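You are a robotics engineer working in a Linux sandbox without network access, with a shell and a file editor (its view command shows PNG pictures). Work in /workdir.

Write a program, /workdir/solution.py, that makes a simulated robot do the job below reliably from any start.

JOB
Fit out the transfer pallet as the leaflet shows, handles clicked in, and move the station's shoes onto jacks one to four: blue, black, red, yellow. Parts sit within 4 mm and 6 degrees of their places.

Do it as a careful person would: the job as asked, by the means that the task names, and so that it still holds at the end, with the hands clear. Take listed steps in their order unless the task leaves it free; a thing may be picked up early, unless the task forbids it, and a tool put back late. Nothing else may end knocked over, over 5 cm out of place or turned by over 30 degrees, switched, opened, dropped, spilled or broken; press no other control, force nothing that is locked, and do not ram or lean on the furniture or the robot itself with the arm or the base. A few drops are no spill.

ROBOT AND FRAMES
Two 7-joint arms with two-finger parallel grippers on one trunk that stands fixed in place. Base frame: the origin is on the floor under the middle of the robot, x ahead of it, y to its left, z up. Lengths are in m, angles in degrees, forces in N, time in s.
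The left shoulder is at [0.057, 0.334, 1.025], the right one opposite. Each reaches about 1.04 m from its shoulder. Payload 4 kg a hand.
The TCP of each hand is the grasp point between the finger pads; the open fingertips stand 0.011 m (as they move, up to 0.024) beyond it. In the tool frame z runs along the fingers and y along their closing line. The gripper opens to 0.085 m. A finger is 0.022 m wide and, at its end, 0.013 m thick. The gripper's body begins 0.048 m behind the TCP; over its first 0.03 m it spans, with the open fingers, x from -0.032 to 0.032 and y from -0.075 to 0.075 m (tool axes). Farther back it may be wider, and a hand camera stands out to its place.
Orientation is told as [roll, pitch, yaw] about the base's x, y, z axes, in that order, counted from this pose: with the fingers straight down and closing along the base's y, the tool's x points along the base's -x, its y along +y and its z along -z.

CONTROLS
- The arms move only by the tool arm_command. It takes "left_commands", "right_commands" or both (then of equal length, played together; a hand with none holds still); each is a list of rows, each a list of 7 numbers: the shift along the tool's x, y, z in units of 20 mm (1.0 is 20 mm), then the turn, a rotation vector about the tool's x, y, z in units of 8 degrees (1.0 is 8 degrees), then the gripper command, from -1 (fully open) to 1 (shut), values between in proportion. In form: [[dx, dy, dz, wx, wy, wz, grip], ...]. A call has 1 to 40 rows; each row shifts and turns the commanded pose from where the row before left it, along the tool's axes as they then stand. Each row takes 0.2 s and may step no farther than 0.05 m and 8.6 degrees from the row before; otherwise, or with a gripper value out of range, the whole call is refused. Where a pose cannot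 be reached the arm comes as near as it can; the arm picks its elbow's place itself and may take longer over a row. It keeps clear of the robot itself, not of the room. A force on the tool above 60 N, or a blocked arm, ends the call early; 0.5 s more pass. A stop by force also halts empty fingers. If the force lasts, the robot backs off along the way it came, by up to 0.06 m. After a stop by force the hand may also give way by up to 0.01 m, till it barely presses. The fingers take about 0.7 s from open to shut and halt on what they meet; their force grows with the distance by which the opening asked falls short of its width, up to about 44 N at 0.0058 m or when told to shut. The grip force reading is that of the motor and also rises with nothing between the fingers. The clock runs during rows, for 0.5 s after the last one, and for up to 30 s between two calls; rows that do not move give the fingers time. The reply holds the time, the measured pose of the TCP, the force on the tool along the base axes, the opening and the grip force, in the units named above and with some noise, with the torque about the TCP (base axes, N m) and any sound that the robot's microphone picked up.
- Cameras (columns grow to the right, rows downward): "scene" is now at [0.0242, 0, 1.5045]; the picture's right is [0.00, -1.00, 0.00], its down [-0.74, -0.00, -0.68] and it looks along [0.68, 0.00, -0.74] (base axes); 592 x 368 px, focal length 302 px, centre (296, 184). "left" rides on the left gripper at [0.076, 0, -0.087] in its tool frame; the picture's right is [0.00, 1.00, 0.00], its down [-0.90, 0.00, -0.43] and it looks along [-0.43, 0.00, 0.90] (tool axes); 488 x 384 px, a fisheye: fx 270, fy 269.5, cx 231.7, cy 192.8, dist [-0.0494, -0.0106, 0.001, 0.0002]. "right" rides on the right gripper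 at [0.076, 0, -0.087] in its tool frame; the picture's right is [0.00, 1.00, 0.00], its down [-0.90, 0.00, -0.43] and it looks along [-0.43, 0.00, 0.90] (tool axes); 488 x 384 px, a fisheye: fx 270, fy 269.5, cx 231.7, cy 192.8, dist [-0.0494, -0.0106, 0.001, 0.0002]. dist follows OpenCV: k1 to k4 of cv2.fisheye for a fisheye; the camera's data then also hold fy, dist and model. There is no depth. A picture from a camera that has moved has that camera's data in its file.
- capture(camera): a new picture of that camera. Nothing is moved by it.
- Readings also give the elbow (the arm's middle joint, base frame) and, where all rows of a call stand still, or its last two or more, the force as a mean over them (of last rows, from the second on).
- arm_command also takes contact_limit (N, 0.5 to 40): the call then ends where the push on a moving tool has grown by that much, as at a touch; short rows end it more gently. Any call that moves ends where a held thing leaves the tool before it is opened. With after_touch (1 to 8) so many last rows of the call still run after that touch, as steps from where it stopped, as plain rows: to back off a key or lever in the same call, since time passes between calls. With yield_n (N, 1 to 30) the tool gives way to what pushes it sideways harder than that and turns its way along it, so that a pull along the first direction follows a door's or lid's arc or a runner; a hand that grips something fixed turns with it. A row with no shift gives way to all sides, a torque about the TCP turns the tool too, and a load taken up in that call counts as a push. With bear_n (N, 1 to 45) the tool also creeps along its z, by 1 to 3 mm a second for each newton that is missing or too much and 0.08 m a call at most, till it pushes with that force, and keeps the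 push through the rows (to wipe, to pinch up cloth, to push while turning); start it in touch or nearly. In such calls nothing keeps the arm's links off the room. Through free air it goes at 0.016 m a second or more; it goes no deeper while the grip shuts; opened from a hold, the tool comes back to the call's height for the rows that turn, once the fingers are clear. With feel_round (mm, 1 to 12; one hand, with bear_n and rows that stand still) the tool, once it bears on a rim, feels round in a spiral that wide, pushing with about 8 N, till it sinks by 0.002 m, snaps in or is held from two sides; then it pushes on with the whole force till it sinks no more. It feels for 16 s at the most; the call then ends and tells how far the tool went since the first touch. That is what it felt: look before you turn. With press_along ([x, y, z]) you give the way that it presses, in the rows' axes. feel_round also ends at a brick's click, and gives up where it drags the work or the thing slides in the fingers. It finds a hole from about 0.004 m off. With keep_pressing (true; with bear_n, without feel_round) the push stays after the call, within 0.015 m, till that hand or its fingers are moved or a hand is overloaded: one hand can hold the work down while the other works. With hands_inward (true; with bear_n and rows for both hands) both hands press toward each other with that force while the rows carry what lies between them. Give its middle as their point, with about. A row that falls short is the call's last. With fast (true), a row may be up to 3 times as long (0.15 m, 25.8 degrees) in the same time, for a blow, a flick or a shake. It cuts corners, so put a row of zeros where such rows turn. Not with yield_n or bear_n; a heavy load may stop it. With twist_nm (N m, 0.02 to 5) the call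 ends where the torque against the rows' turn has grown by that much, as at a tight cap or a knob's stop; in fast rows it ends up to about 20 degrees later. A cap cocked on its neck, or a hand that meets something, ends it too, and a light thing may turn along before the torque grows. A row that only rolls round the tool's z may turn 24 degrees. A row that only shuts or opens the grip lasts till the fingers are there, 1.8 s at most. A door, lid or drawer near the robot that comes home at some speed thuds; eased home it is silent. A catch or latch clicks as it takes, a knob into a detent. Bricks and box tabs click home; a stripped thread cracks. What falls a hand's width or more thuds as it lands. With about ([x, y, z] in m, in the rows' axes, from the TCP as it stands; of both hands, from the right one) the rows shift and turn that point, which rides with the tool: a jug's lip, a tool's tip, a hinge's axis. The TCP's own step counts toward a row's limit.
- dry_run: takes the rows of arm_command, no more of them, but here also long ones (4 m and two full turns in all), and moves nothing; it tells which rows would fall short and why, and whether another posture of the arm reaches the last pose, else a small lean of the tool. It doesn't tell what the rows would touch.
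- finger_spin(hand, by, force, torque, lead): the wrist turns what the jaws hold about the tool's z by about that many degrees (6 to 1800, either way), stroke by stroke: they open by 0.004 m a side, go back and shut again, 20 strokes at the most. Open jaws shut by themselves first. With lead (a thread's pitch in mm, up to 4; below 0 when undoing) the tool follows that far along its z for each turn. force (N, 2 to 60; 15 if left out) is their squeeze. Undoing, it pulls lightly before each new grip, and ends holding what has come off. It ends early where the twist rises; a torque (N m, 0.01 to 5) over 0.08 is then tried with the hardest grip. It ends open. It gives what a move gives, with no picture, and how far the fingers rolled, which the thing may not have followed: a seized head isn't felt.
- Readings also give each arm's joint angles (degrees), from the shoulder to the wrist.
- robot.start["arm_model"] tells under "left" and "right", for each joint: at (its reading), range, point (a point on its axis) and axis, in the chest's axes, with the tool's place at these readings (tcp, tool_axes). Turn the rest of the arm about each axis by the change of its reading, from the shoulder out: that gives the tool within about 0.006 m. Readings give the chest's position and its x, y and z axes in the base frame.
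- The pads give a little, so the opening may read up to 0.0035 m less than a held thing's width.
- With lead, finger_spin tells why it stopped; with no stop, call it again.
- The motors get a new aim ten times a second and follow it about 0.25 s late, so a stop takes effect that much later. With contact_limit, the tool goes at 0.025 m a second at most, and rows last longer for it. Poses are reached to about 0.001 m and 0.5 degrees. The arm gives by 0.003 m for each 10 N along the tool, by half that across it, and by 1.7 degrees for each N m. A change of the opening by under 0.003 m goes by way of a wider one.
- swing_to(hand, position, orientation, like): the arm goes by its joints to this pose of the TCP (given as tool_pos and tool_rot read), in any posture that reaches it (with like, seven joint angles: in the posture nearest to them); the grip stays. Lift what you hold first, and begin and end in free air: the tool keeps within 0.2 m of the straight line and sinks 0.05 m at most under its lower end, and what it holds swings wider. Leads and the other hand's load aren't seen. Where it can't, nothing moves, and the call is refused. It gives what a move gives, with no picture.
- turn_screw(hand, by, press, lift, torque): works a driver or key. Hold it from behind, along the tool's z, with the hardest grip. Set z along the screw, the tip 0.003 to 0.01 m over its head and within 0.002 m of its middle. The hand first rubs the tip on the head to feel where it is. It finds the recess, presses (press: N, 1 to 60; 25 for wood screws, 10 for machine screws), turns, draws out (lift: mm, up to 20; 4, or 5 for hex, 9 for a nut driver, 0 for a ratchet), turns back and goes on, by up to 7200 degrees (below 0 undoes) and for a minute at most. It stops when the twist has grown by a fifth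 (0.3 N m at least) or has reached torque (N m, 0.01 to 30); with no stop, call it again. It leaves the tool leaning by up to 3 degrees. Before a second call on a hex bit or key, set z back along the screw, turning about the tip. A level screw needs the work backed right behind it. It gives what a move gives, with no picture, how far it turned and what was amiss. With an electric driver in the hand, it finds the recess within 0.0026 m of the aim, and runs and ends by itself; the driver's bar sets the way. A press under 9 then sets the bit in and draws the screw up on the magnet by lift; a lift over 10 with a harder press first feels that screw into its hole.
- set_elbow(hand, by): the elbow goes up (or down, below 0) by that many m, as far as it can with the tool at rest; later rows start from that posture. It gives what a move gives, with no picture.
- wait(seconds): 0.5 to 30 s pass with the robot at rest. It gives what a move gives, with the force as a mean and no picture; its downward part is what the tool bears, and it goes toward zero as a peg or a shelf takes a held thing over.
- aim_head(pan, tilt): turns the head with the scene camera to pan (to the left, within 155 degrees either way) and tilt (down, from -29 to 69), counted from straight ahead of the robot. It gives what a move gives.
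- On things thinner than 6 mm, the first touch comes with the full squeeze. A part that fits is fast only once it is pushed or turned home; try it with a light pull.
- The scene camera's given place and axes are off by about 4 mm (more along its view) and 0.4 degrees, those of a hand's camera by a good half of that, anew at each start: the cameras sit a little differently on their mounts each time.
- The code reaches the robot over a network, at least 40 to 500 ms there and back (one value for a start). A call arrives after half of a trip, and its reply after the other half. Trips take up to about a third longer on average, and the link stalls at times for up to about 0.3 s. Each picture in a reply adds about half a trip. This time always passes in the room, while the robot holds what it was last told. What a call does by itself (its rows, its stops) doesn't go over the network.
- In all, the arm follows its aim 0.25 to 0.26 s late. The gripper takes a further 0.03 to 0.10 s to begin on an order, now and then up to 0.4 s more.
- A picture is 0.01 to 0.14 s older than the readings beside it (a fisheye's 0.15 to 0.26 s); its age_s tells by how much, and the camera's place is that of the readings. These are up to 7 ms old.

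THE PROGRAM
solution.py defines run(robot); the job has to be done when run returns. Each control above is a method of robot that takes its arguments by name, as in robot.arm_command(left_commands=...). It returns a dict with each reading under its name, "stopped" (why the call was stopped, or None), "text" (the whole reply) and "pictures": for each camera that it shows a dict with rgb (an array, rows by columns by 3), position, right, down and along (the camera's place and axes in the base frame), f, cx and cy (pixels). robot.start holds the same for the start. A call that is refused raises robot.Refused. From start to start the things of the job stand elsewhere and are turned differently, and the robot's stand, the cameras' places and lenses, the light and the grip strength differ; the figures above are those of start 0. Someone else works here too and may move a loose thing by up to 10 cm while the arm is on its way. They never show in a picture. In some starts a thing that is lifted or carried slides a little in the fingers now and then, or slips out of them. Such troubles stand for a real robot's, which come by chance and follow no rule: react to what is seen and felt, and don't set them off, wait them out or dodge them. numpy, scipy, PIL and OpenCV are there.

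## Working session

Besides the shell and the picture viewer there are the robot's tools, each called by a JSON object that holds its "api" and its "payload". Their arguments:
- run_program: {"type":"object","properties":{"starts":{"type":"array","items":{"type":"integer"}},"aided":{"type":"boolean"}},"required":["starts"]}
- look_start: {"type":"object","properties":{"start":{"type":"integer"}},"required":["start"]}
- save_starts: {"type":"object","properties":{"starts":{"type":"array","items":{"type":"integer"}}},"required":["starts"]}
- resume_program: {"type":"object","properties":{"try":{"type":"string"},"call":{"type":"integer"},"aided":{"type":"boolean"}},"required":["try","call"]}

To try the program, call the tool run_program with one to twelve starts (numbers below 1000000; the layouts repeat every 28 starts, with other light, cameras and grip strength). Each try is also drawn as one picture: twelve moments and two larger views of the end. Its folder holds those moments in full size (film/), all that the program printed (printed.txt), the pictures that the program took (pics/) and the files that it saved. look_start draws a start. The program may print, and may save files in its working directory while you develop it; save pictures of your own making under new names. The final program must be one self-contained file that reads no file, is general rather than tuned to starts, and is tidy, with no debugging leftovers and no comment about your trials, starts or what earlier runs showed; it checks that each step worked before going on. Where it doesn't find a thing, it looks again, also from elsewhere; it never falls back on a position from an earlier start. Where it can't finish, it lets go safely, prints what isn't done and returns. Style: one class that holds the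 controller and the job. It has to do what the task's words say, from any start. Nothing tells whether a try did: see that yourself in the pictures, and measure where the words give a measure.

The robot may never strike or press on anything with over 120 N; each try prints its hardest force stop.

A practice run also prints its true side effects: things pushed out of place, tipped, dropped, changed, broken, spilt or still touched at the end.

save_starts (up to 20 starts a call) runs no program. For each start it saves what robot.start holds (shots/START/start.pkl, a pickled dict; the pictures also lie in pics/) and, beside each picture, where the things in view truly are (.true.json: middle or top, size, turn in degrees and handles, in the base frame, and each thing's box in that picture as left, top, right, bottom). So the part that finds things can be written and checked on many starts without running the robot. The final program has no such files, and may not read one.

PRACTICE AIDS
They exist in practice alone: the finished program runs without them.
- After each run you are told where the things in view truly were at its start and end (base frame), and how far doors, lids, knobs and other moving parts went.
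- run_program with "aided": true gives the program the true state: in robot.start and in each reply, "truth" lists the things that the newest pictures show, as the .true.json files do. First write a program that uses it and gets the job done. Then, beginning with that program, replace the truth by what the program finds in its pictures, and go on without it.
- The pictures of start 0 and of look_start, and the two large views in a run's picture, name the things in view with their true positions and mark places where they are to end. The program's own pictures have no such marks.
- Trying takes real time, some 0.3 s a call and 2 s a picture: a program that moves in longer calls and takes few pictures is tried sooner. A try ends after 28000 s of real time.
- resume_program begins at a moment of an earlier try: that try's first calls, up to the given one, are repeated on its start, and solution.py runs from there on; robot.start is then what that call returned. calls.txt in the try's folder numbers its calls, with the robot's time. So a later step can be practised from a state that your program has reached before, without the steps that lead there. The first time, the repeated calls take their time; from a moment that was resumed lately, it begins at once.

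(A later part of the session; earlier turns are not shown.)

```bash
cd /workdir && cat src/40_arm.py src/45_grips.py
```

```text
# ---------------------------------------------------------------- the arms

HANDS = ('left', 'right')
OTHER = {'left': 'right', 'right': 'left'}
SIDE = {'left': 1, 'right': -1}
UPPER_ARM, FOREARM, WRIST, REACH = 0.4208, 0.3143, 0.310, 0.718


def shoulder(hand):
    return np.array([0.059, 0.334 * SIDE[hand], 1.025])


def angle_about(axis, a, b):
    return np.degrees(np.arctan2((np.cross(a, b) * axis).sum(axis=-1), (a * b).sum(axis=-1)))


def posture(hand, tools):
    """With the elbow up: the wrist's distance from the shoulder, and its roll, bend and twist in degrees."""
    pointer = tools[..., :3, 2]
    out = tools[..., :3, 3] - WRIST * pointer - shoulder(hand)
    distance = np.linalg.norm(out, axis=-1, keepdims=True)
    side = unit(np.cross(UP, out))
    along = (distance ** 2 + UPPER_ARM ** 2 - FOREARM ** 2) / (2 * distance)
    elbow = along * unit(out) + np.sqrt(np.maximum(UPPER_ARM ** 2 - along ** 2, 0)) * np.cross(unit(out), side)
    forearm = unit(out - elbow)
    hinge = unit(np.cross(forearm, pointer))
    return (distance[..., 0], angle_about(forearm, side, hinge), angle_about(hinge, forearm, pointer),
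            angle_about(pointer, hinge, -tools[..., :3, 1]))


def strain(hand, tools):
    """How awkward tool poses are for an arm; infinite where it cannot take them."""
    distance, roll, bend, twist = posture(hand, tools)
    cost = (ramp(distance, 0.66, REACH) ** 2 + ramp(distance, 0.45, 0.3) + ramp(bend, 90, 110) + ramp(bend, 30, 10)
            + ramp(np.abs(roll), 60, 120) + (twist / 160) ** 2)
    able = (distance < REACH) & (distance > 0.3) & (bend < 110) & (bend > 10) & (np.abs(roll) < 120) & (np.abs(twist) < 160)
    return np.where(able, cost, np.inf)


def within_reach(hand, tool):
    """The pose, drawn level toward the shoulder if it lies too far out."""
    out = tool[:3, 3] - WRIST * tool[:3, 2] - shoulder(hand)
    excess = np.linalg.norm(out[:2]) - np.sqrt(max((REACH + 0.004) ** 2 - out[2] ** 2, 0))
    return shifted(tool, -max(excess, 0) * unit(out * (1, 1, 0)))


def sweep(start, goal, extra=0.0, stride=0.035):
    """Poses a row apart along a straight line; the tool's z takes its shortest arc, extra adds whole turns about it."""
    axis = unit(np.cross(start[:3, 2], goal[:3, 2]))
    swing = axis * np.arccos(np.clip(start[:3, 2] @ goal[:3, 2], -1, 1))
    twist = angle_about(goal[:3, 2], spin(swing) @ start[:3, 0], goal[:3, 0]) + extra
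    count = 1 + int(max(apart(start, goal)[0] / stride, np.hypot(np.degrees(np.linalg.norm(swing)), twist) / min(7.5, 800 * stride)))
    shares = np.arange(1, count + 1) / count
    return pose(start[:3, 3] + shares[:, None] * (goal - start)[:3, 3],
                spin(shares[:, None] * swing) @ start[:3, :3] @ turn('z', shares * twist))


def through(*stops):
    """Poses a row apart from the first stop, which is left out, through all others."""
    return np.concatenate([sweep(start, goal) for start, goal in zip(stops, stops[1:])])


def course(hand, start, goal, twist):
    """The way between two tool poses that suits the arm best, given the wrist's twist now: straight, or by an easy pose."""
    def trouble(path):
        distance, roll, bend, twists = posture(hand, path)
        twists = np.unwrap(np.r_[twist, twists], period=360)[1:]
        return len(path) + 10 * (ramp(distance, 0.34, 0.28) + ramp(bend, 105, 120) + ramp(bend, 15, 0) + ramp(np.abs(roll), 115, 150)
                                 + 10 * ramp(np.abs(twists), 163, 200)).sum()

    paths = [sweep(start, goal, extra) for extra in (0, -360, 360)]
    middle = (start[:3, 3] + goal[:3, 3]) / 2
    for tilt, share in product((15, 40), (0.2, 0.5, 0.8)):
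        easy = pose(middle, pointing(tilt, bearing(hand, middle), share * twist + (1 - share) * posture(hand, goal)[3]))
        paths.append(np.r_[sweep(start, easy), sweep(easy, goal)])
    return min(paths, key=trouble)


def bearing(hand, point):
    return np.degrees(np.arctan2(point[1] - shoulder(hand)[1], point[0] - shoulder(hand)[0]))


def home(hand):
    """Out to the side, clear of the other arm and of the head's view."""
    return pose((0.42, 0.58 * SIDE[hand], 1.08), pointing(30, 30 * SIDE[hand]))


def looking_at(point, rotation, distance):
    """The tool pose that has the point a little above the middle of its camera's picture, clear of the fingers."""
    return pose(point, rotation) @ inverse(pose(carry(CAMERA, (0, -0.08 * distance, distance))))


def vantages(hand, point, floor, count, seed):
    """Easy tool poses above a floor that look at a point from sides as different as may be."""
    chance = np.random.default_rng(seed)
    rotations = pointing(chance.uniform(5, 55, 400), bearing(hand, point) + chance.uniform(-80, 80, 400), chance.uniform(-100, 100, 400))
    tools = looking_at(point, rotations, 0.24)
    lowest = carry(tools, hand_shape(85).skin)[..., 2].min(axis=1)
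    tools = shifted(tools, (tools @ CAMERA)[:, :3, 2] * (np.maximum(floor - lowest, 0) / (tools @ CAMERA)[:, 2, 2])[:, None])
    effort = strain(hand, tools) + 8 * np.linalg.norm(tools[:, :3, 3] - point, axis=1)
    tools = tools[np.argsort(effort)[:min(120, np.isfinite(effort).sum())]]
    chosen = tools[thinned(np.c_[2 * (tools @ CAMERA)[:, :3, 2], tools[:, :3, 1]], count)] if len(tools) else tools
    return chosen[np.argsort(posture(hand, chosen)[3])]

# ---------------------------------------------------------------- grips

# Where a part may be pinched: a point (mm), the axis along which the fingers close, and a cost for that place.
SITES = {
    'handle': [((0, 0, 53.5), 'y', 0), ((-22, 0, 53.5), 'y', 1), ((22, 0, 53.5), 'y', 1),
               ((-18, 0, 53.5), 'z', 0.3), ((18, 0, 53.5), 'z', 0.3), ((-40, 0, 20), 'x', 1.5), ((40, 0, 20), 'x', 1.5)],
    'post': [((0, 0, 47), 'y', 0), ((0, 0, 44.5), 'x', 0.6), ((0, 0, 18), 'y', 0.3), ((0, 0, 18), 'x', 0.4)],
    'rest': [((0, 0, 84), 'x', 0), ((0, 0, 92), 'y', 0.2), ((0, 0, 62), 'x', 0.2), ((0, 0, 62), 'y', 0.2),
             ((0, 0, 25), 'x', 0.4), ((0, 0, 25), 'y', 0.4)],
    'shoe': [((-8, 0, 66), 'y', 0), ((-32, 0, 64), 'y', 0.4), ((-92, 0, 73), 'y', 1.0), ((-14, 0, 14), 'y', 1.0),
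             ((-94, 2, 68), 'z', 0.5), ((-112, 4, 68), 'z', 0.9)]}
DEPTHS = ((18, 0), (10, 0.1), (3, 0.5), (-3, 1.0))      # fingertips beyond the site (mm), and the cost of so shallow a grip
SLACKS = ((0.026, 0), (0.016, 0.2), (0.010, 0.6))       # opening beyond the part's width, and the cost of so little
APPROACH = 0.07
FIELD_CORNER, FIELD_CELL, FIELD_SIZE = np.array([-0.076, 0.0, -0.40], np.float32), 0.002, (104, 56, 230)


@lru_cache(maxsize=None)
def hand_field(opening):
    """Distances (mm) from the space that the hand sweeps on its way in, over a grid on one side of the tool frame."""
    grid = FIELD_CORNER + np.moveaxis(np.indices(FIELD_SIZE, np.float32), 0, -1) * np.float32(FIELD_CELL)
    field = np.full(FIELD_SIZE, 25, np.float32)
    for frame, half in zip(*hand_blocks(opening)):
        extent = np.abs(frame[:3, :3]) @ half + 0.025
        low, high = (((frame[:3, 3] + side * extent - FIELD_CORNER) / FIELD_CELL).astype(int).clip(0) for side in (-1, 1))
        near = tuple(map(slice, low, high + 1))
        outside = np.maximum(np.abs(carry(inverse(frame), grid[near])) - half, 0)
        field[near] = np.minimum(field[near], np.linalg.norm(outside, axis=-1) / MM)
    cells = 2 * round(APPROACH / FIELD_CELL / 2)
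    field = minimum_filter1d(field, cells + 1, axis=2, mode='nearest', origin=-cells // 2)
    field[:, :, 0] = 25
    return field.round().astype(np.uint8)


def whole(opening):
    """An opening in mm, rounded to one of a few steps."""
    return np.minimum(4 * np.round(np.asarray(opening) / MM / 4), WIDEST / MM).astype(int)


def room(tools, openings, points):
    """For each tool pose and opening, the least distance (m) between the points and the hand on its way in."""
    gaps = np.zeros(len(tools))
    for k, (frame, opening) in enumerate(zip(inverse(tools).astype(np.float32), whole(openings))):
        local = carry(frame, points)
        local[:, 1] = np.abs(local[:, 1])
        cells = ((local - FIELD_CORNER) / np.float32(FIELD_CELL) + 0.5).astype(np.int32)
        gaps[k] = hand_field(opening).take(np.ravel_multi_index(cells.T, FIELD_SIZE, mode='clip')).min(initial=25) * MM
    return gaps


def pinched(points):
    """Width and middle of what lies between the pads, given its skin in the tool frame, and the share of a pad it covers."""
    between = points[(np.abs(points[:, 0]) < 0.011) & (points[:, 2] < 0) & (points[:, 2] > -0.036) & (np.abs(points[:, 1]) < 0.042), 1]
    if len(between) < 6:
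        return 0.0, 0.0, 0
    touching = min((between > between.max() - 0.002).sum(), (between < between.min() + 0.002).sum())
    return np.ptp(between), (between.max() + between.min()) / 2, touching


@lru_cache(maxsize=None)
def grips_of(kind):
    """All ways to hold a part: the tool's pose in the part's frame, the width held, and a cost."""
    shape = shape_of('leather' if kind == 'shoe' else kind)
    closing = {'x': turn('z', 90), 'y': np.eye(3), 'z': turn('x', 90)}
    skews = (0, -14, 14) if kind == 'shoe' else (0,)
    frames, widths, costs = [], [], []
    for (point, axis, cost), angle, skew, (depth, shallow) in product(SITES[kind], range(0, 360, 15), skews, DEPTHS):
        tips = pose(np.multiply(point, MM), closing[axis] @ turn('YX', angle, skew)) @ pose((0, 0, depth * MM))
        width, middle, touching = pinched(carry(inverse(tips), shape.skin))
        tool = tips @ pose((0, middle, -fingertip(width)))
        if touching * shape.grain ** 2 > 30 and width < 0.072 and room(tool[None], [width + 0.012], shape.skin)[0] >= 0.003:
            frames += [tool, tool @ pose(rotation=turn('z', 180))]
            widths += [width] * 2
            costs += [cost + shallow + abs(skew) / 12 + 0.8 * ramp(touching * shape.grain ** 2, 200, 30)] * 2
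    return SimpleNamespace(frames=np.array(frames), widths=np.array(widths), costs=np.array(costs))


def rate(grips, frame, obstacles, bench, wanted=True):
    """What it costs each hand to grip or release a part that rests at a pose, and the best opening for each grip."""
    tools = frame @ grips.frames
    costs = np.array([strain(hand, tools) for hand in HANDS]) + 0.25 * (np.degrees(np.arccos(-tools[:, 2, 2].clip(-1, 1))) / 45) ** 2
    usable = np.flatnonzero((np.isfinite(costs) & wanted).any(axis=0))
    lowest = np.array([carry(tools[k], hand_shape(whole(grips.widths[k]).item()).skin)[:, 2].min() for k in usable]) - bench
    usable, lowest = usable[lowest > 0.001], lowest[lowest > 0.001]
    obstacles = obstacles[np.linalg.norm(obstacles - frame[:3, 3], axis=1) < 0.32]
    crowding, openings = np.full(len(tools), np.inf), np.zeros(len(tools))
    for slack, price in SLACKS:
        todo = crowding[usable] > price + 0.1
        opening = whole(grips.widths[usable[todo]] + slack) * MM
        gaps = room(tools[usable[todo]], opening, obstacles)
        cost = np.where(gaps >= 0.003, price + 3 * ramp(gaps, 0.014, 0.002) ** 2 + 0.5 * ramp(lowest[todo], 0.005, 0), np.inf)
        better = cost < crowding[usable[todo]]
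        crowding[usable[todo][better]], openings[usable[todo][better]] = cost[better], opening[better]
    return costs + crowding, openings


def alike(frames, frame, distance=0.012, degrees=20):
    return ((np.linalg.norm(frames[..., :3, 3] - frame[:3, 3], axis=-1) < distance)
            & ((frames[..., :3, :3] * frame[:3, :3]).sum(axis=(-1, -2)) > 1 + 2 * np.cos(np.radians(degrees))))


def varied(grips, costs, count=70):
    """Indices of the cheapest grips, leaving out those much like a cheaper one."""
    left, chosen = np.argsort(costs)[:np.isfinite(costs).sum()], []
    while len(left) and len(chosen) < count:
        chosen.append(left[0])
        left = left[~alike(grips.frames[left], grips.frames[left[0]])]
    return np.array(chosen, int)


def meeting(giver, shape, point, given, given_costs, taken, taken_costs):
    """The cheapest way to pass a part from hand to hand at a point: its cost, both grips' indices and the part's pose."""
    spots = pose(point, ATTITUDES) @ pose(-shape.middle)

    def effort(hand, frames):
        tools = spots @ frames[:, None]
        own_side = -SIDE[hand] * tools[..., 1, 2]
        return np.where(own_side > 0.15, strain(hand, tools) + 2 * ramp(own_side, 0.6, 0.15) + 4 * ramp(tools[..., 2, 2], -0.3, 0.5), np.inf)

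    def gaps(moving, some, standing, one):
        skin = carry(standing.frames[one], hand_shape(whole(standing.widths[one]).item()).skin)
        return room(moving.frames[some], moving.widths[some] + SLACKS[0][0], skin)

    gives, takes = varied(given, given_costs), varied(taken, taken_costs)
    best = (np.inf, 0, 0, None)
    if len(gives) and len(takes):
        gap = np.minimum([gaps(taken, takes, given, g) for g in gives], np.transpose([gaps(given, gives, taken, t) for t in takes]))
        pairs = np.where(gap > 0.009, 3 * ramp(gap, 0.025, 0.008), np.inf) + given_costs[gives, None] + taken_costs[takes]
        taking = effort(OTHER[giver], taken.frames[takes])
        for g, costs, giving in zip(gives, pairs, effort(giver, given.frames[gives])):
            totals = costs[:, None] + 0.5 * (giving + taking)
            t, spot = np.unravel_index(totals.argmin(), totals.shape)
            best = min(best, (totals[t, spot], g, takes[t], spots[spot]), key=lambda option: option[0])
    return best
```

```bash
cd /workdir && cat src/50_job.py
```

```text
# ---------------------------------------------------------------- the job

PLACES = [(name, pose(np.multiply(point, MM))) for name, point in (
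    *(('handle', (0, y, -SOCKET_DEPTH)) for y in (HANDLE_Y, -HANDLE_Y)),
    *(('post', (POST_X, y, -SOCKET_DEPTH)) for y in BAYS),
    *(('rest', (REST_X, y, -SOCKET_DEPTH)) for y in BAYS),
    *((colour, (POST_X, y, PLATE_TOP - SOCKET_DEPTH)) for colour, y in zip(SHOE_ORDER, BAYS)))]
JACKS = [pose(np.multiply((POST_X, y, PLATE_TOP - STATION_SINK), MM)) for y in BAYS]
HALF_TURN = pose(rotation=turn('z', 180))
PECKS = [np.zeros(3)] + [radius * MM * turn('z', angle)[:, 0] for radius, step in ((2.0, 60), (4.0, 40)) for angle in range(0, 360, step)]
DETOUR, HAND_OVER, LAST_RESORT = 3.0, 3.5, 40.0
MOST_MOVES, MOST_SEARCHES = 10, 4


def kind_of(name):
    return 'shoe' if name in SHOE_ORDER else name


def seats(name, frame):
    """The poses in which a part fills a place."""
    return [frame] if name in SHOE_ORDER else [frame, frame @ HALF_TURN]


def sits(part, frame, distance=0.004, degrees=6):
    """Whether a part's middle and axes are those of a place."""
    middle = pose(part.shape.middle)
    return part.frame is not None and alike(np.array(seats(part.name, frame)) @ middle, part.frame @ middle, distance, degrees).any()


def cheapest(plans):
    return min(plans, key=lambda plan: plan.cost, default=SimpleNamespace(cost=np.inf))


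class Job:
    """The controller and the job. A step that goes wrong raises RuntimeError; the next step starts from what is then known."""

    def __init__(self, robot):
        self.robot, self.reply = robot, robot.start
        self.aim = {hand: self.measured(hand) for hand in HANDS}
        self.opening = dict.fromkeys(HANDS, WIDEST)
        self.gains = {camera: np.ones(3, np.float32) for camera in (*HANDS, 'scene')}
        self.mounts = {camera: pose() for camera in self.gains}
        self.fixtures, self.bench, self.inland = {}, BENCH_HEIGHT, None
        self.parts = [SimpleNamespace(name=name, kind=kind_of(name), shape=shape_of(name), frame=None, last=None, hand=None,
                                      hold=None, width=0.0, clicked=False, errand=None, moves=0, searches=0, shunned=[]) for name, _ in PLACES]
        self.pictures = 0

    def run(self):
        checked = False
        for _ in range(200):
            try:
                if self.inland is None:
                    self.survey()
                elif self.step():
                    checked = False
                elif checked:
                    break
                else:
                    self.check()
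                    checked = True
            except (RuntimeError, self.robot.Refused) as setback:
                print('Setback:', setback)
                if self.inland is None and self.pictures > 40:
                    break
        self.finish()

    def step(self):
        """Does the next thing that there is to do; False if there is none."""
        held = [part for part in self.parts if part.hand]
        lost = [part for part in self.parts if part.frame is None and part.searches < MOST_SEARCHES]
        if held:
            self.deliver(held[0])
        elif lost:
            self.search(lost[0])
        elif pairs := self.next_pairs():
            self.fetch(*self.choose(pairs))
        else:
            return False
        return True

    def finish(self):
        for hand in HANDS:
            try:
                self.travel(hand, home(hand))
            except (RuntimeError, self.robot.Refused) as setback:
                print('Setback:', setback)
        undone = [f'{name} at {frame[1, 3] / MM:.0f} mm from the middle' for name, frame in PLACES
                  if self.inland is None or not self.filler(name, frame)]
        print('Not done: ' + '; '.join(undone) if undone else 'The pallet is fitted out.')

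    # ------------------------------------------------------------ what goes where

    def on_pallet(self, frame):
        return self.fixtures['pallet'].frame @ frame

    def filler(self, name, place):
        """The part that fills a place on the pallet."""
        return next((part for part in self.parts if part.name == name and not part.hand and sits(part, self.on_pallet(place))
                     and (part.clicked or name != 'handle')), None)

    def loose_parts(self):
        done = [id(self.filler(name, place)) for name, place in PLACES]
        return [part for part in self.parts if part.frame is not None and id(part) not in done]

    def next_pairs(self):
        """Parts and places of the leaflet's first step that is not done, paired from left to right."""
        for name in dict.fromkeys(name for name, _ in PLACES):
            places = [place for own, place in PLACES if own == name and not self.filler(own, place)]
            parts = [part for part in self.loose_parts() if part.name == name and (part.moves < MOST_MOVES or part.hand)]
            if name in SHOE_ORDER:
                places = [place for place in places if all(self.filler(own, under) for own, under in PLACES
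                                                           if own in ('post', 'rest') and under[1, 3] == place[1, 3])]
            if parts and places:
                return list(zip(sorted(parts, key=lambda part: -(part.last if part.hand else part.frame)[1, 3]), places))
        return []

    def goals(self, part, place):
        depth = (18 if part.kind == 'shoe' else SOCKET_DEPTH) * MM
        return [SimpleNamespace(frame=self.on_pallet(seat), local=seat, base='pallet', depth=depth) for seat in seats(part.name, place)]

    def in_the_way(self, part, place):
        """Loose parts that lie where this one is to go."""
        column = cKDTree(np.concatenate([carry(shifted(self.on_pallet(place), UP * up), part.shape.skin) for up in (0, 0.02, 0.04)]))
        return [other for other in self.loose_parts() if other is not part and column.query(carry(other.frame, other.shape.skin))[0].min() < 0.004]

    def choose(self, pairs):
        """The part to fetch next and its plan: one of this step or, if none can go, one that keeps them from going."""
        plans = []
        for part, place in pairs:
            plans.append(cheapest([] if self.in_the_way(part, place) else [self.plan(part, self.goals(part, place))]))
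            plans[-1].part, plans[-1].place = part, place
            if plans[-1].cost < DETOUR:
                break
        best = cheapest(plans)
        if best.cost > 4 * DETOUR:
            part, place = best.part, best.place
            spots = np.array([part.frame[:3, 3], self.on_pallet(place)[:3, 3]])
            near = [other for other in self.loose_parts() if other is not part and np.linalg.norm(other.frame[:3, 3] - spots, axis=1).min() < 0.16]
            blocking = self.in_the_way(part, place) or (
                other for other in near if self.plan(part, self.goals(part, place), other).cost < min(best.cost - 2 * DETOUR, LAST_RESORT))
            for other in blocking:
                aside = self.plan(other, [], clear_of=spots)
                if np.isfinite(aside.cost) and other.moves < MOST_MOVES:
                    other.errand = ([], spots)
                    return other, aside
        best.part.errand = (self.goals(best.part, best.place), None)
        return best.part, best

    # ------------------------------------------------------------ planning

    def things(self, *without):
        return [thing for thing in (*self.fixtures.values(), *self.parts)
                if thing.frame is not None and not any(thing is other for other in without)]

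    def obstacles(self, *without):
        points = np.concatenate([carry(thing.frame, thing.shape.skin) for thing in self.things(*without)])
        return points[points[:, 2] > self.bench + MM].astype(np.float32)

    def plan(self, part, goals, ignored=None, clear_of=None):
        """The cheapest first leg of a part's way to a goal: there at once, to a place to take it up anew, or to the other hand."""
        obstacles, catalog = self.obstacles(part, ignored), grips_of(part.kind)
        prices = catalog.costs + np.array([sum(4.0 * alike(catalog.frames, grip) for own, grip in [(None, pose()), *part.shunned] if own != OTHER[hand])
                                           for hand in HANDS])
        if part.hand:
            grips = SimpleNamespace(frames=inverse(part.hold)[None], widths=np.array([part.width]))
            costs, openings = np.where(np.array(HANDS) == part.hand, 0, np.inf)[:, None], [0.0]
        else:
            grips = catalog
            costs, openings = rate(catalog, part.frame, obstacles, self.bench)
            costs += prices

        def grip(chosen, k, opening):
            return SimpleNamespace(frame=chosen.frames[k], width=chosen.widths[k], opening=opening)

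        def carried(target, afterwards):
            there, releases = rate(grips, target.frame, obstacles, self.bench, np.isfinite(costs))
            side, k = np.unravel_index((costs + there).argmin(), costs.shape)
            return SimpleNamespace(cost=(costs + there)[side, k] + afterwards, hand=HANDS[side], grip=grip(grips, k, openings[k]),
                                   target=target, release=releases[k], taking=None)

        best = cheapest([carried(goal, 0) for goal in goals])
        if best.cost < DETOUR + 1:
            return best
        finishing = prices + np.min([rate(catalog, goal.frame, obstacles, self.bench)[0] for goal in goals], axis=0) if goals else 0 * prices
        onward = finishing if goals else finishing + np.inf
        for park in self.parks(part, obstacles, clear_of):
            there = rate(catalog, park.frame, obstacles, self.bench)[0]
            afterwards = DETOUR + park.price + min((there + finishing).min(), LAST_RESORT)
            best, onward = cheapest([best, carried(park, afterwards)]), np.minimum(onward, prices + there + afterwards)
        point = np.r_[self.fixtures['pallet'].frame[0, 3] - 0.11, 0, self.bench + 0.16]
        for side, hand in enumerate(HANDS):
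            if costs[side].min() + HAND_OVER + onward[1 - side].min() < best.cost:
                cost, k, taken, spot = meeting(hand, part.shape, point, grips, costs[side], catalog, onward[1 - side])
                best = cheapest([best, SimpleNamespace(cost=cost + HAND_OVER, hand=hand, grip=grip(grips, k, openings[k]), target=spot,
                                                       taking=grip(catalog, taken, catalog.widths[taken] + SLACKS[0][0]))])
        return best

    def parks(self, part, obstacles, clear_of):
        """Where a part can wait: a shoe on a free jack of the station, any part on a free spot of the bench, or where it was."""
        tree = cKDTree(obstacles)
        parks = [SimpleNamespace(frame=part.last, base=None, depth=0.018, price=LAST_RESORT)] if part.hand else []
        if part.kind == 'shoe':
            station = self.fixtures['station'].frame
            parks += [SimpleNamespace(frame=station @ jack, local=jack, base='station', depth=0.018, price=0) for jack in JACKS
                      if not any(sits(other, station @ jack, 0.05, 180) for other in self.parts if not other.hand)]
        resting = part.last if part.hand else part.frame
        stance = np.eye(3) if part.kind in ('post', 'rest') else resting[:3, :3]
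        if part.kind == 'handle' and stance[2, 2] > 0.9 or part.kind == 'shoe' and stance[2, 2] > 0.95:
            return parks
        spots = PLAN[::2, ::4][self.inland[::2, ::4] > 0.04] + UP * self.bench
        prices = 2 * ramp(self.inland[plan_cells(spots)], 0.13, 0.04) + 2 * ramp(tree.query(spots + UP * 0.09, distance_upper_bound=0.1)[0], 0.1, 0.03)
        if clear_of is not None:
            prices += 20 * ramp(np.linalg.norm(spots[:, None] - clear_of, axis=2).min(axis=1), 0.2, 0.1)
        ranks = prices + 4 * np.abs(spots[:, 1]) + 8 * ramp(spots[:, 0], 0.65, 1.0)
        outline, chosen = part.shape.probes - part.shape.middle, []
        for k in np.argsort(ranks)[:1500]:
            if len(chosen) < 4 and all(np.linalg.norm(spots[k] - spot) > 0.06 for spot in chosen):
                turns = turn('z', np.arange(0, 180, 45) * (2 if part.kind == 'shoe' else 1)) @ stance
                frames = pose(spots[k] - UP * ((part.shape.vertices - part.shape.middle) @ stance[2]).min(), turns)
                free = tree.query(carry(frames, outline), distance_upper_bound=0.02)[0].min(axis=1) > 0.012
                price = prices[k] + (0 if part.kind in ('post', 'rest') else 2 * DETOUR)
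                parks += [SimpleNamespace(frame=frame @ pose(-part.shape.middle), base=None, depth=0.0, price=price) for frame in frames[free]]
                chosen += [spots[k]] * bool(free.any())
        return parks
```

```bash
cd /workdir && cat src/55_job.py
```

```text
    # ------------------------------------------------------------ moving

    def measured(self, hand):
        return pose(self.reply[hand + '_tool_pos'], turn('xyz', *self.reply[hand + '_tool_rot']) @ np.diag([-1.0, 1.0, -1.0]))

    def width(self, hand):
        return self.reply[hand + '_gripper_width']

    def force(self, hand):
        return np.array(self.reply[hand + '_wrist_force'])

    def load(self, hand):
        return next((part for part in self.parts if part.hand == hand), None)

    def set_aim(self, hand, tool):
        self.aim[hand] = tool
        if part := self.load(hand):
            part.frame = tool @ part.hold

    def send(self, hand, poses, **limits):
        """Takes a hand through poses that lie a row apart; False if it was stopped on the way."""
        for first in range(0, len(poses), 40):
            chunk = poses[first:first + 40]
            steps = inverse(np.r_[self.aim[hand][None], chunk[:-1]]) @ chunk
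            rows = np.c_[steps[:, :3, 3] / 0.02, np.degrees(spin_of(steps[:, :3, :3])) / 8,
                         np.full(len(chunk), 1 - 2 * self.opening[hand] / WIDEST)]
            self.reply = self.robot.arm_command(**{hand + '_commands': rows.tolist()}, **limits)
            astray = self.reply['stopped'] or 'out of reach' in self.reply['text']
            self.set_aim(hand, self.measured(hand) if astray else chunk[-1])
            self.feel_load(hand)
            if astray:
                return False
        return True

    def feel_load(self, hand):
        part = self.load(hand)
        if part and self.width(hand) < 0.35 * part.width:
            self.lose(part)
            raise RuntimeError(f'the {part.name} has left the {hand} hand')

    def glide(self, hand, goal, stride=0.02, **limits):
        return self.send(hand, sweep(self.aim[hand], goal, stride=stride), **limits)

    def set_opening(self, hand, opening):
        if opening != self.opening[hand]:
            self.opening[hand] = opening
            self.send(hand, np.array([self.aim[hand]] * 2))

    def relief(self, hand):
        """How high a hand and its load have to pass over each cell of the plan."""
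        heights = np.zeros(PLAN.shape[:2], np.float32)
        if self.inland is not None:
            other = OTHER[hand]
            points = np.r_[self.obstacles(self.load(hand)), carry(self.aim[other], hand_shape(85).skin)]
            blind = not self.load(hand) or any(part.frame is None for part in self.parts)
            heights[self.inland > -0.03] = self.bench + (0.11 if blind else 0.005)
            np.maximum.at(heights, plan_cells(points), points[:, 2])
        return cv2.dilate(heights, cv2.getStructuringElement(cv2.MORPH_ELLIPSE, (9, 9))) + 0.022

    def body(self, hand):
        """Points on a hand and on what it holds, in the tool frame."""
        part, skin = self.load(hand), hand_shape(round(self.width(hand) / MM)).skin
        return np.r_[skin, carry(part.hold, part.shape.probes)] if part else skin

    def travel(self, hand, goal):
        """Up, over all that stands between, and down to a pose."""
        for _ in range(3):
            if alike(self.aim[hand], goal, 0.004, 2):
                return
            twist = SIDE[hand] * self.reply[hand + '_joint angles'][6]
            path = np.r_[self.aim[hand][None], course(hand, self.aim[hand], goal, twist)]
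            points = carry(path, self.body(hand))
            needed = path[:, 2, 3] + (self.relief(hand)[plan_cells(points)] - points[..., 2]).max(axis=1).clip(0)
            needed = maximum_filter(needed, 3, mode='nearest')
            path[:, 2, 3] = np.minimum(np.maximum.accumulate(needed), np.maximum.accumulate(needed[::-1])[::-1])
            self.send(hand, through(self.aim[hand], *(within_reach(hand, tool) for tool in path), goal))
        if not alike(self.aim[hand], goal, 0.008, 4):
            raise RuntimeError(f'the {hand} hand did not get where it was sent')

    def call_on(self, hand):
        """Gets the other arm out of this one's way."""
        self.travel(OTHER[hand], home(OTHER[hand]))

    def back_off(self, hand, distance=APPROACH):
        self.glide(hand, backed(self.aim[hand], distance), stride=0.01)

    def relax(self, hand, idle):
        """Gives way to what pushes on a hand."""
        for _ in range(3):
            self.reply = self.robot.wait(seconds=0.5)
            push = self.force(hand) - idle
            if np.linalg.norm(push) < 1.5:
                break
            self.glide(hand, shifted(self.aim[hand], np.clip(0.4 * MM * push, -0.005, 0.005)))

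    # ------------------------------------------------------------ seeing

    def look(self, camera):
        self.reply = self.robot.wait(seconds=0.5)
        picture = self.robot.capture(camera=camera)['pictures'][camera]
        self.pictures += 1
        view = develop(picture, self.gains[camera])
        self.gains[camera], view.camera = view.gain, camera
        frame = pose(picture['position'], Rotation.from_matrix(np.c_[picture['right'], picture['down'], picture['along']]).as_matrix())
        if camera in HANDS:
            tool = frame @ inverse(CAMERA)
            self.set_aim(camera, pose((tool + self.measured(camera))[:3, 3] / 2, tool[:3, :3]))
            self.feel_load(camera)
            frame = self.aim[camera] @ CAMERA
        view.frame, view.hands = frame @ self.mounts[camera], []
        for hand, tool in self.aim.items():
            elbow = np.array(self.reply[hand + '_elbow'])
            view.hands += [(hand_shape(round(self.width(hand) / MM)), tool), limb(shoulder(hand), elbow), limb(elbow, backed(tool, WRIST)[:3, 3])]
        return expect(view, self.things())

    def render(self, views, *without):
        return [expect(view, self.things(*without)) for view in views]

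    def look_from(self, hand, tools):
        self.call_on(hand)
        views = []
        for tool in tools:
            self.travel(hand, tool)
            self.set_opening(hand, WIDEST)
            views.append(self.look(hand))
        return views

    def look_round(self, hand, point, count=3):
        return self.look_from(hand, vantages(hand, point, self.bench + 0.15, count, self.pictures))

    def tour(self):
        """Pictures of all that the arms can reach, from the head and from both hands; each tour takes them a little differently."""
        for hand in HANDS:
            self.travel(hand, home(hand))
        views = [self.look('scene')]
        for hand, sideways in (('left', (0.47, 0.15)), ('right', (-0.5, -0.15))):
            points = [(0.59, sideways[0], 0), (0.78, 0.85 * sideways[0], 0), (0.78, 0.7 * sideways[1], 0), (0.59, sideways[1], 0)]
            points = points + UP * (self.bench + 0.02) + np.random.default_rng(self.pictures).uniform(-0.03, 0.03, (4, 3)) * (0.5, 1, 0)
            views += self.look_from(hand, [looking_at(point, pointing(tilt), 0.33) for point, tilt in zip(points, (20, 32, 32, 20))])
        return views

    def survey(self):
        """Finds the pallet, calibrates the cameras on it, then finds all else."""
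        views = self.tour()
        pallet = find_fixture(views, shape_of('pallet'), 'yellow', self.bench + PALLET_HEIGHT * MM, 0.55, 0.95)
        if pallet.quality < 0.3:
            raise RuntimeError('the pallet is not in the pictures')
        for hand in HANDS[::-1]:
            views += self.look_round(hand, carry(pallet.frame, (0, 0.07 * SIDE[hand] + 0.07, 0)), 4)
        frame, errors = calibrate(views, shape_of('pallet'), pallet.frame)
        for camera, error in errors.items():
            self.mounts[camera] = self.mounts[camera] @ error
        for view in views:
            view.frame = view.frame @ errors[view.camera]
        self.settle_in(views, frame)

    def settle_in(self, views, frame):
        self.fixtures = {'pallet': SimpleNamespace(shape=shape_of('pallet'), frame=frame)}
        x, self.bench = frame[0, 3], frame[2, 3] - PALLET_HEIGHT * MM
        for name, telltale, height, nearest, farthest in (('station', 'slate', STATION_HEIGHT, -0.1, 0.1), ('rack', 'slate', RACK_HEIGHT, -0.26, -0.1),
                                                          ('leaflet', 'paper', 0, 0.1, 0.34)):
            found = find_fixture(self.render(views[:9]), shape_of(name), telltale, self.bench + height * MM, x + nearest, x + farthest)
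            self.fixtures[name] = SimpleNamespace(shape=shape_of(name), frame=found.frame)
        self.inland = bench_map(views, self.bench)
        self.locate(views)
        self.refit(views, 'station', leeway(5, 5, 1, 0.01, 0.01, 2))

    def refit(self, views, name, errors):
        """Fits a fixture anew; what stands in it goes with it. False if it does not show where it was."""
        fixture = self.fixtures[name]
        seen = judged(views, fixture.shape, *fit(self.render(views, fixture), fixture.shape, fixture.frame, errors, reaches=(6, 4, 3, 2, 2)))
        if seen.match > STILL:
            for part in [self.filler(*place) for place in PLACES if name == 'pallet']:
                if part:
                    part.frame = seen.frame @ inverse(fixture.frame) @ part.frame
            fixture.frame = seen.frame
        return seen.match > STILL or seen.covered < 0.15

    def lose(self, part):
        if part.hand:
            part.last = shifted(part.frame, UP * (self.bench - part.frame[2, 3]))
        elif part.frame is not None:
            part.last = part.frame
        part.frame = part.hand = None

    def review(self, views, *without):
        """Checks the resting parts that show well; those that are not where they were count as lost."""
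        self.render(views)
        for part in self.things(*self.fixtures.values(), *without):
            close = [view for view in views if np.linalg.norm(view.frame[:3, 3] - part.frame[:3, 3]) < 0.42]
            if close and not part.hand and resemblance(close, part.shape, part.frame)[1] > 0.45:
                seen = judged(close, part.shape, *fit(close, part.shape, part.frame, leeway(2, 2, 2, 1, 1, 2), reaches=(4, 3, 2)))
                if seen.match < STILL:
                    self.lose(part)

    def locate(self, views):
        """Finds lost parts in the views: first where they would be expected, then wherever their colours show."""
        spots = PLAN[::2, ::2]
        inside = self.inland[::2, ::2] > -0.01
        spots = spots[inside.any(axis=1)][:, inside.any(axis=0)]
        grid = (spots[:, :, None] + UP * (self.bench + np.arange(0.006, 0.15, 0.012))[:, None]).astype(np.float32)
        for kind, telltales in TELLTALES.items():
            lost = [part for part in self.parts if part.kind == kind and part.frame is None]
            shape, tried, finds = shape_of('leather' if kind == 'shoe' else kind), [], []
            hints = [part.last for part in lost if part.last is not None] + [self.fixtures['station'].frame @ jack for jack in JACKS if kind == 'shoe']
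            for number in range(6):
                if not lost:
                    break
                self.render(views)
                paints = [paint for paint in telltales if number and (paint not in SHOE_ORDER or any(part.name == paint for part in lost))]
                seeds = [(paint, seed) for paint in paints for seed in clusters(views, [paint], grid, shape.radius / 0.06, len(lost) + 2 * number - 2)]
                for paint, seed in seeds:
                    if all(paint != old or np.linalg.norm(seed - spot) > 0.02 for old, spot in tried) and (close := nearest_views(views, seed)):
                        tried.append((paint, seed))
                        hints.append(find_near(close, shape, seed, paint, self.bench).frame)
                finds = [refine(close, shape, frame) for frame in hints if (close := nearest_views(views, carry(frame, shape.middle)))]
                hints = [found.frame for found in finds if found.quality > 0.6 * SURE]
                for found in sorted(finds, key=merit_of, reverse=True):
                    if lost and found.quality > SURE + 0.1 * (number < 2) and found.covered > 0.5:
                        self.adopt(views, lost, found.frame)
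                        lost = [part for part in lost if part.frame is None]

    def adopt(self, views, lost, frame):
        """Gives a find to the lost part that it looks like, unless it is a known thing seen twice."""
        shape = lost[0].shape
        if (cKDTree(self.obstacles()).query(carry(frame, shape.probes), distance_upper_bound=0.01)[0] < 0.004).mean() > 0.4:
            return
        if lost[0].kind == 'shoe':
            close = nearest_views(views, carry(frame, shape.middle))
            colour = max(SHOE_ORDER, key=lambda name: resemblance(close, shape_of(name), frame, [name])[0] - 0.15 * (name == 'black'))
            lost = [part for part in lost if part.name == colour]
        if lost:
            part = min(lost, key=lambda part: np.inf if part.last is None else apart(part.last, frame)[0])
            part.clicked = part.clicked and apart(part.last, frame)[0] < 0.004
            part.frame, part.searches = frame, 0

    def search(self, part):
        """Looks for a part around its last place and, if that has failed, everywhere."""
        part.searches += 1
        if part.last is None or part.searches % 2 == 0:
            views = self.tour()
        else:
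            point = carry(part.last, part.shape.middle)
            views = self.look_round('left' if point[1] > 0.03 else 'right', point, 4) + [self.look('scene')]
        self.review(views)
        self.locate(views)

    def check(self):
        """A last look at the pallet from several sides."""
        views = self.look_round('right', self.on_pallet(pose((0, 0, 0.04)))[:3, 3], 4)
        self.refit(views, 'pallet', leeway(2, 2, 1, 0.01, 0.01, 0.5))
        self.review(views)

    # ------------------------------------------------------------ handling

    def fetch(self, part, plan):
        part.moves += 1
        if not np.isfinite(plan.cost):
            self.lose(part)
            raise RuntimeError(f'no grip gets the {part.name} on its way')
        hand = plan.hand
        self.call_on(hand)
        self.travel(hand, backed(part.frame @ plan.grip.frame, APPROACH))
        self.close_on(hand, part, plan.grip)
        part.last, part.clicked = part.frame, False
        self.attach(hand, part)
        self.glide(hand, within_reach(hand, shifted(self.aim[hand], UP * 0.03)), stride=0.005)
        self.sight_load(part)

    def close_on(self, hand, part, grip):
        """From the start of the way in: looks, goes in, looks again and shuts the fingers on a part."""
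        try:
            self.set_opening(hand, grip.opening)
            for arrived in (False, True):
                view = self.look(hand)
                if not arrived and not part.hand:
                    known = len(self.things())
                    self.review([view], part)
                    if len(self.things()) < known:
                        raise RuntimeError(f'something near the {part.name} has moved')
                level = 0.3 if part.frame[2, 2] > 0.9999 and not part.hand else 2
                seen = track(self.render([view], part), part.shape, part.frame, leeway(3, 3, 1.5, level, level, 4))
                if seen.covered > 0.1 and seen.match < STILL and not part.hand:
                    self.lose(part)
                if part.frame is None or seen.covered > 0.1 and seen.match < STILL:
                    raise RuntimeError(f'the {part.name} is not where it was')
                middle, before, part.frame = pose(part.shape.middle), part.frame, seen.frame
                if not alike(before @ middle, part.frame @ middle, 0.008, 10):
                    raise RuntimeError(f'the {part.name} has shifted')
                tool = part.frame @ grip.frame
                if not arrived:
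                    self.glide(hand, backed(tool, APPROACH))
                if not self.glide(hand, tool, stride=0.005, contact_limit=6) and not alike(self.aim[hand], tool, 0.004, 4):
                    part.shunned.append((hand, grip.frame))
                    raise RuntimeError(f'the {hand} hand met something on its way to the {part.name}')
            self.set_opening(hand, 0.0)
            if not max(0.004, grip.width - 0.010) < self.width(hand) < grip.width + 0.007:
                part.shunned.append((hand, grip.frame))
                self.set_opening(hand, grip.opening)
                raise RuntimeError(f'the {hand} hand did not shut on the {part.name}')
        except RuntimeError:
            self.back_off(hand)
            raise

    def attach(self, hand, part):
        part.hand, part.hold, part.width = hand, inverse(self.aim[hand]) @ part.frame, self.width(hand) + 0.002

    def sight_load(self, part):
        """Measures how a part lies in the fingers; returns the picture."""
        hand = part.hand
        view = self.look(hand)
        seen = track(self.render([view], part), part.shape, part.frame, leeway(4, 1.5, 4, 2.5, 8, 2.5), self.aim[hand])
        if seen.match > STILL:
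            part.hold, part.frame = inverse(self.aim[hand]) @ seen.frame, seen.frame
        return view

    def deliver(self, part):
        goals, clear_of = part.errand
        part.moves += 0.5
        plan = self.plan(part, goals if part.moves < MOST_MOVES else [], clear_of=clear_of)
        if not np.isfinite(plan.cost) or part.moves > MOST_MOVES + 1:
            self.abandon(part)
        elif plan.taking:
            self.hand_over(part, plan)
        else:
            self.set_down(part, plan)

    def hand_over(self, part, plan):
        giver, taker = part.hand, OTHER[part.hand]
        self.call_on(giver)
        tools = {giver: plan.target @ inverse(part.hold), taker: plan.target @ plan.taking.frame}
        points = np.concatenate([carry(tools[giver], self.body(giver)), carry(tools[taker], self.body(taker))])
        rise = max(0, (self.relief(giver)[plan_cells(points)] - points[:, 2]).max())
        self.travel(giver, within_reach(giver, shifted(tools[giver], UP * rise)))
        self.sight_load(part)
        try:
            self.travel(taker, backed(part.frame @ plan.taking.frame, 2 * APPROACH))
            self.glide(taker, backed(part.frame @ plan.taking.frame, APPROACH), contact_limit=8)
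            self.close_on(taker, part, plan.taking)
        except RuntimeError:
            part.shunned.append((taker, plan.taking.frame))
            raise
        release = part.width + SLACKS[0][0]
        self.attach(taker, part)
        self.set_opening(giver, min(release, WIDEST))
        self.back_off(giver, 2 * APPROACH)
        self.call_on(taker)
        self.sight_load(part)

    def set_down(self, part, plan):
        """Brings a part over its place, lowers it till it sits, and lets go."""
        hand, target = part.hand, plan.target
        hover = UP * (target.depth + 0.012)
        self.call_on(hand)
        self.travel(hand, shifted(target.frame, hover + UP * 0.01) @ inverse(part.hold))
        for pecks in (PECKS[:1], PECKS[:7], PECKS):
            seat = self.line_up(part, target, hover)
            idle = self.force(hand)
            if any(self.lower(part, shifted(seat, peck), target.depth) for peck in pecks) and self.press_home(part, seat, target, idle):
                break
            self.glide(hand, shifted(self.aim[hand], hover), stride=0.005)
        else:
            part.shunned.append((hand, inverse(part.hold)))
            part.errand = ([], None)
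            raise RuntimeError(f'the {part.name} does not go into its place')
        part.hand, part.frame = None, seat
        self.set_opening(hand, plan.release)
        self.back_off(hand)
        self.review([self.look(hand)])

    def line_up(self, part, target, hover):
        """Measures part and place in one picture and holds the one over the other; returns the part's pose when it sits."""
        hand, seat = part.hand, target.frame
        for _ in range(3):
            before = part.hold
            view = self.sight_load(part)
            if not alike(before, part.hold, 0.012, 10):
                raise RuntimeError(f'the {part.name} has slid in the fingers')
            if target.base:
                fixture = self.fixtures[target.base]
                self.refit([view], target.base, leeway(1.5, 1.5, 1, 0.01, 0.01, 0.2))
                seat = fixture.frame @ target.local
            goal = shifted(seat, hover) @ inverse(part.hold)
            close = alike(shifted(self.aim[hand], UP * (goal - self.aim[hand])[2, 3]), goal, 0.004, 3)
            self.glide(hand, goal, stride=0.006)
            if close:
                break
        return seat

    def height_over(self, part, seat):
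        return (self.measured(part.hand) @ part.hold)[2, 3] - seat[2, 3]

    def lower(self, part, seat, depth):
        """Lowers a part till it touches; True if it has got past the rim."""
        hand, tool = part.hand, seat @ inverse(part.hold)
        start = shifted(tool, UP * (depth + 0.004))
        self.send(hand, through(self.aim[hand], shifted(self.aim[hand], UP * max(0, (start - self.aim[hand])[2, 3])), start))
        self.glide(hand, shifted(tool, -UP * 0.004), stride=0.0015, contact_limit=4 if depth else 2.5)
        return self.height_over(part, seat) < max(depth - 0.005, 0.004)

    def press_home(self, part, seat, target, idle):
        """Presses a part that has entered its place down, and checks by feel and by sight that it sits."""
        hand, heard = part.hand, self.reply['text']
        for limit in (8, 16)[:2 * bool(target.base)]:
            self.relax(hand, idle)
            self.glide(hand, shifted(self.aim[hand], -UP * (self.height_over(part, seat) + limit * MM)), stride=0.0015, contact_limit=limit)
            heard += self.reply['text']
            if self.height_over(part, seat) < 0.002 and (part.kind != 'handle' or 'snap' in heard):
                break
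        self.relax(hand, idle)
        if part.kind == 'handle' and target.base:
            self.glide(hand, shifted(self.aim[hand], UP * 0.002))
            self.reply = self.robot.wait(seconds=0.6)
            part.clicked = 'pop' not in self.reply['text'] and ('snap' in heard or (self.force(hand) - idle)[2] < -2.5)
            self.glide(hand, shifted(self.aim[hand], -UP * 0.002))
            if not part.clicked:
                return False
        self.sight_load(part)
        return alike(part.frame, seat, 0.0055, 8)

    def abandon(self, part):
        """Lowers a part that has nowhere to go onto the bench and lets go."""
        hand = part.hand
        self.travel(hand, within_reach(hand, shifted(part.last, UP * 0.03) @ inverse(part.hold)))
        self.glide(hand, shifted(self.aim[hand], -UP * 0.05), stride=0.004, contact_limit=3)
        self.lose(part)
        self.set_opening(hand, min(part.width + SLACKS[0][0], WIDEST))
        self.back_off(hand)


def run(robot):
    Job(robot).run()
```

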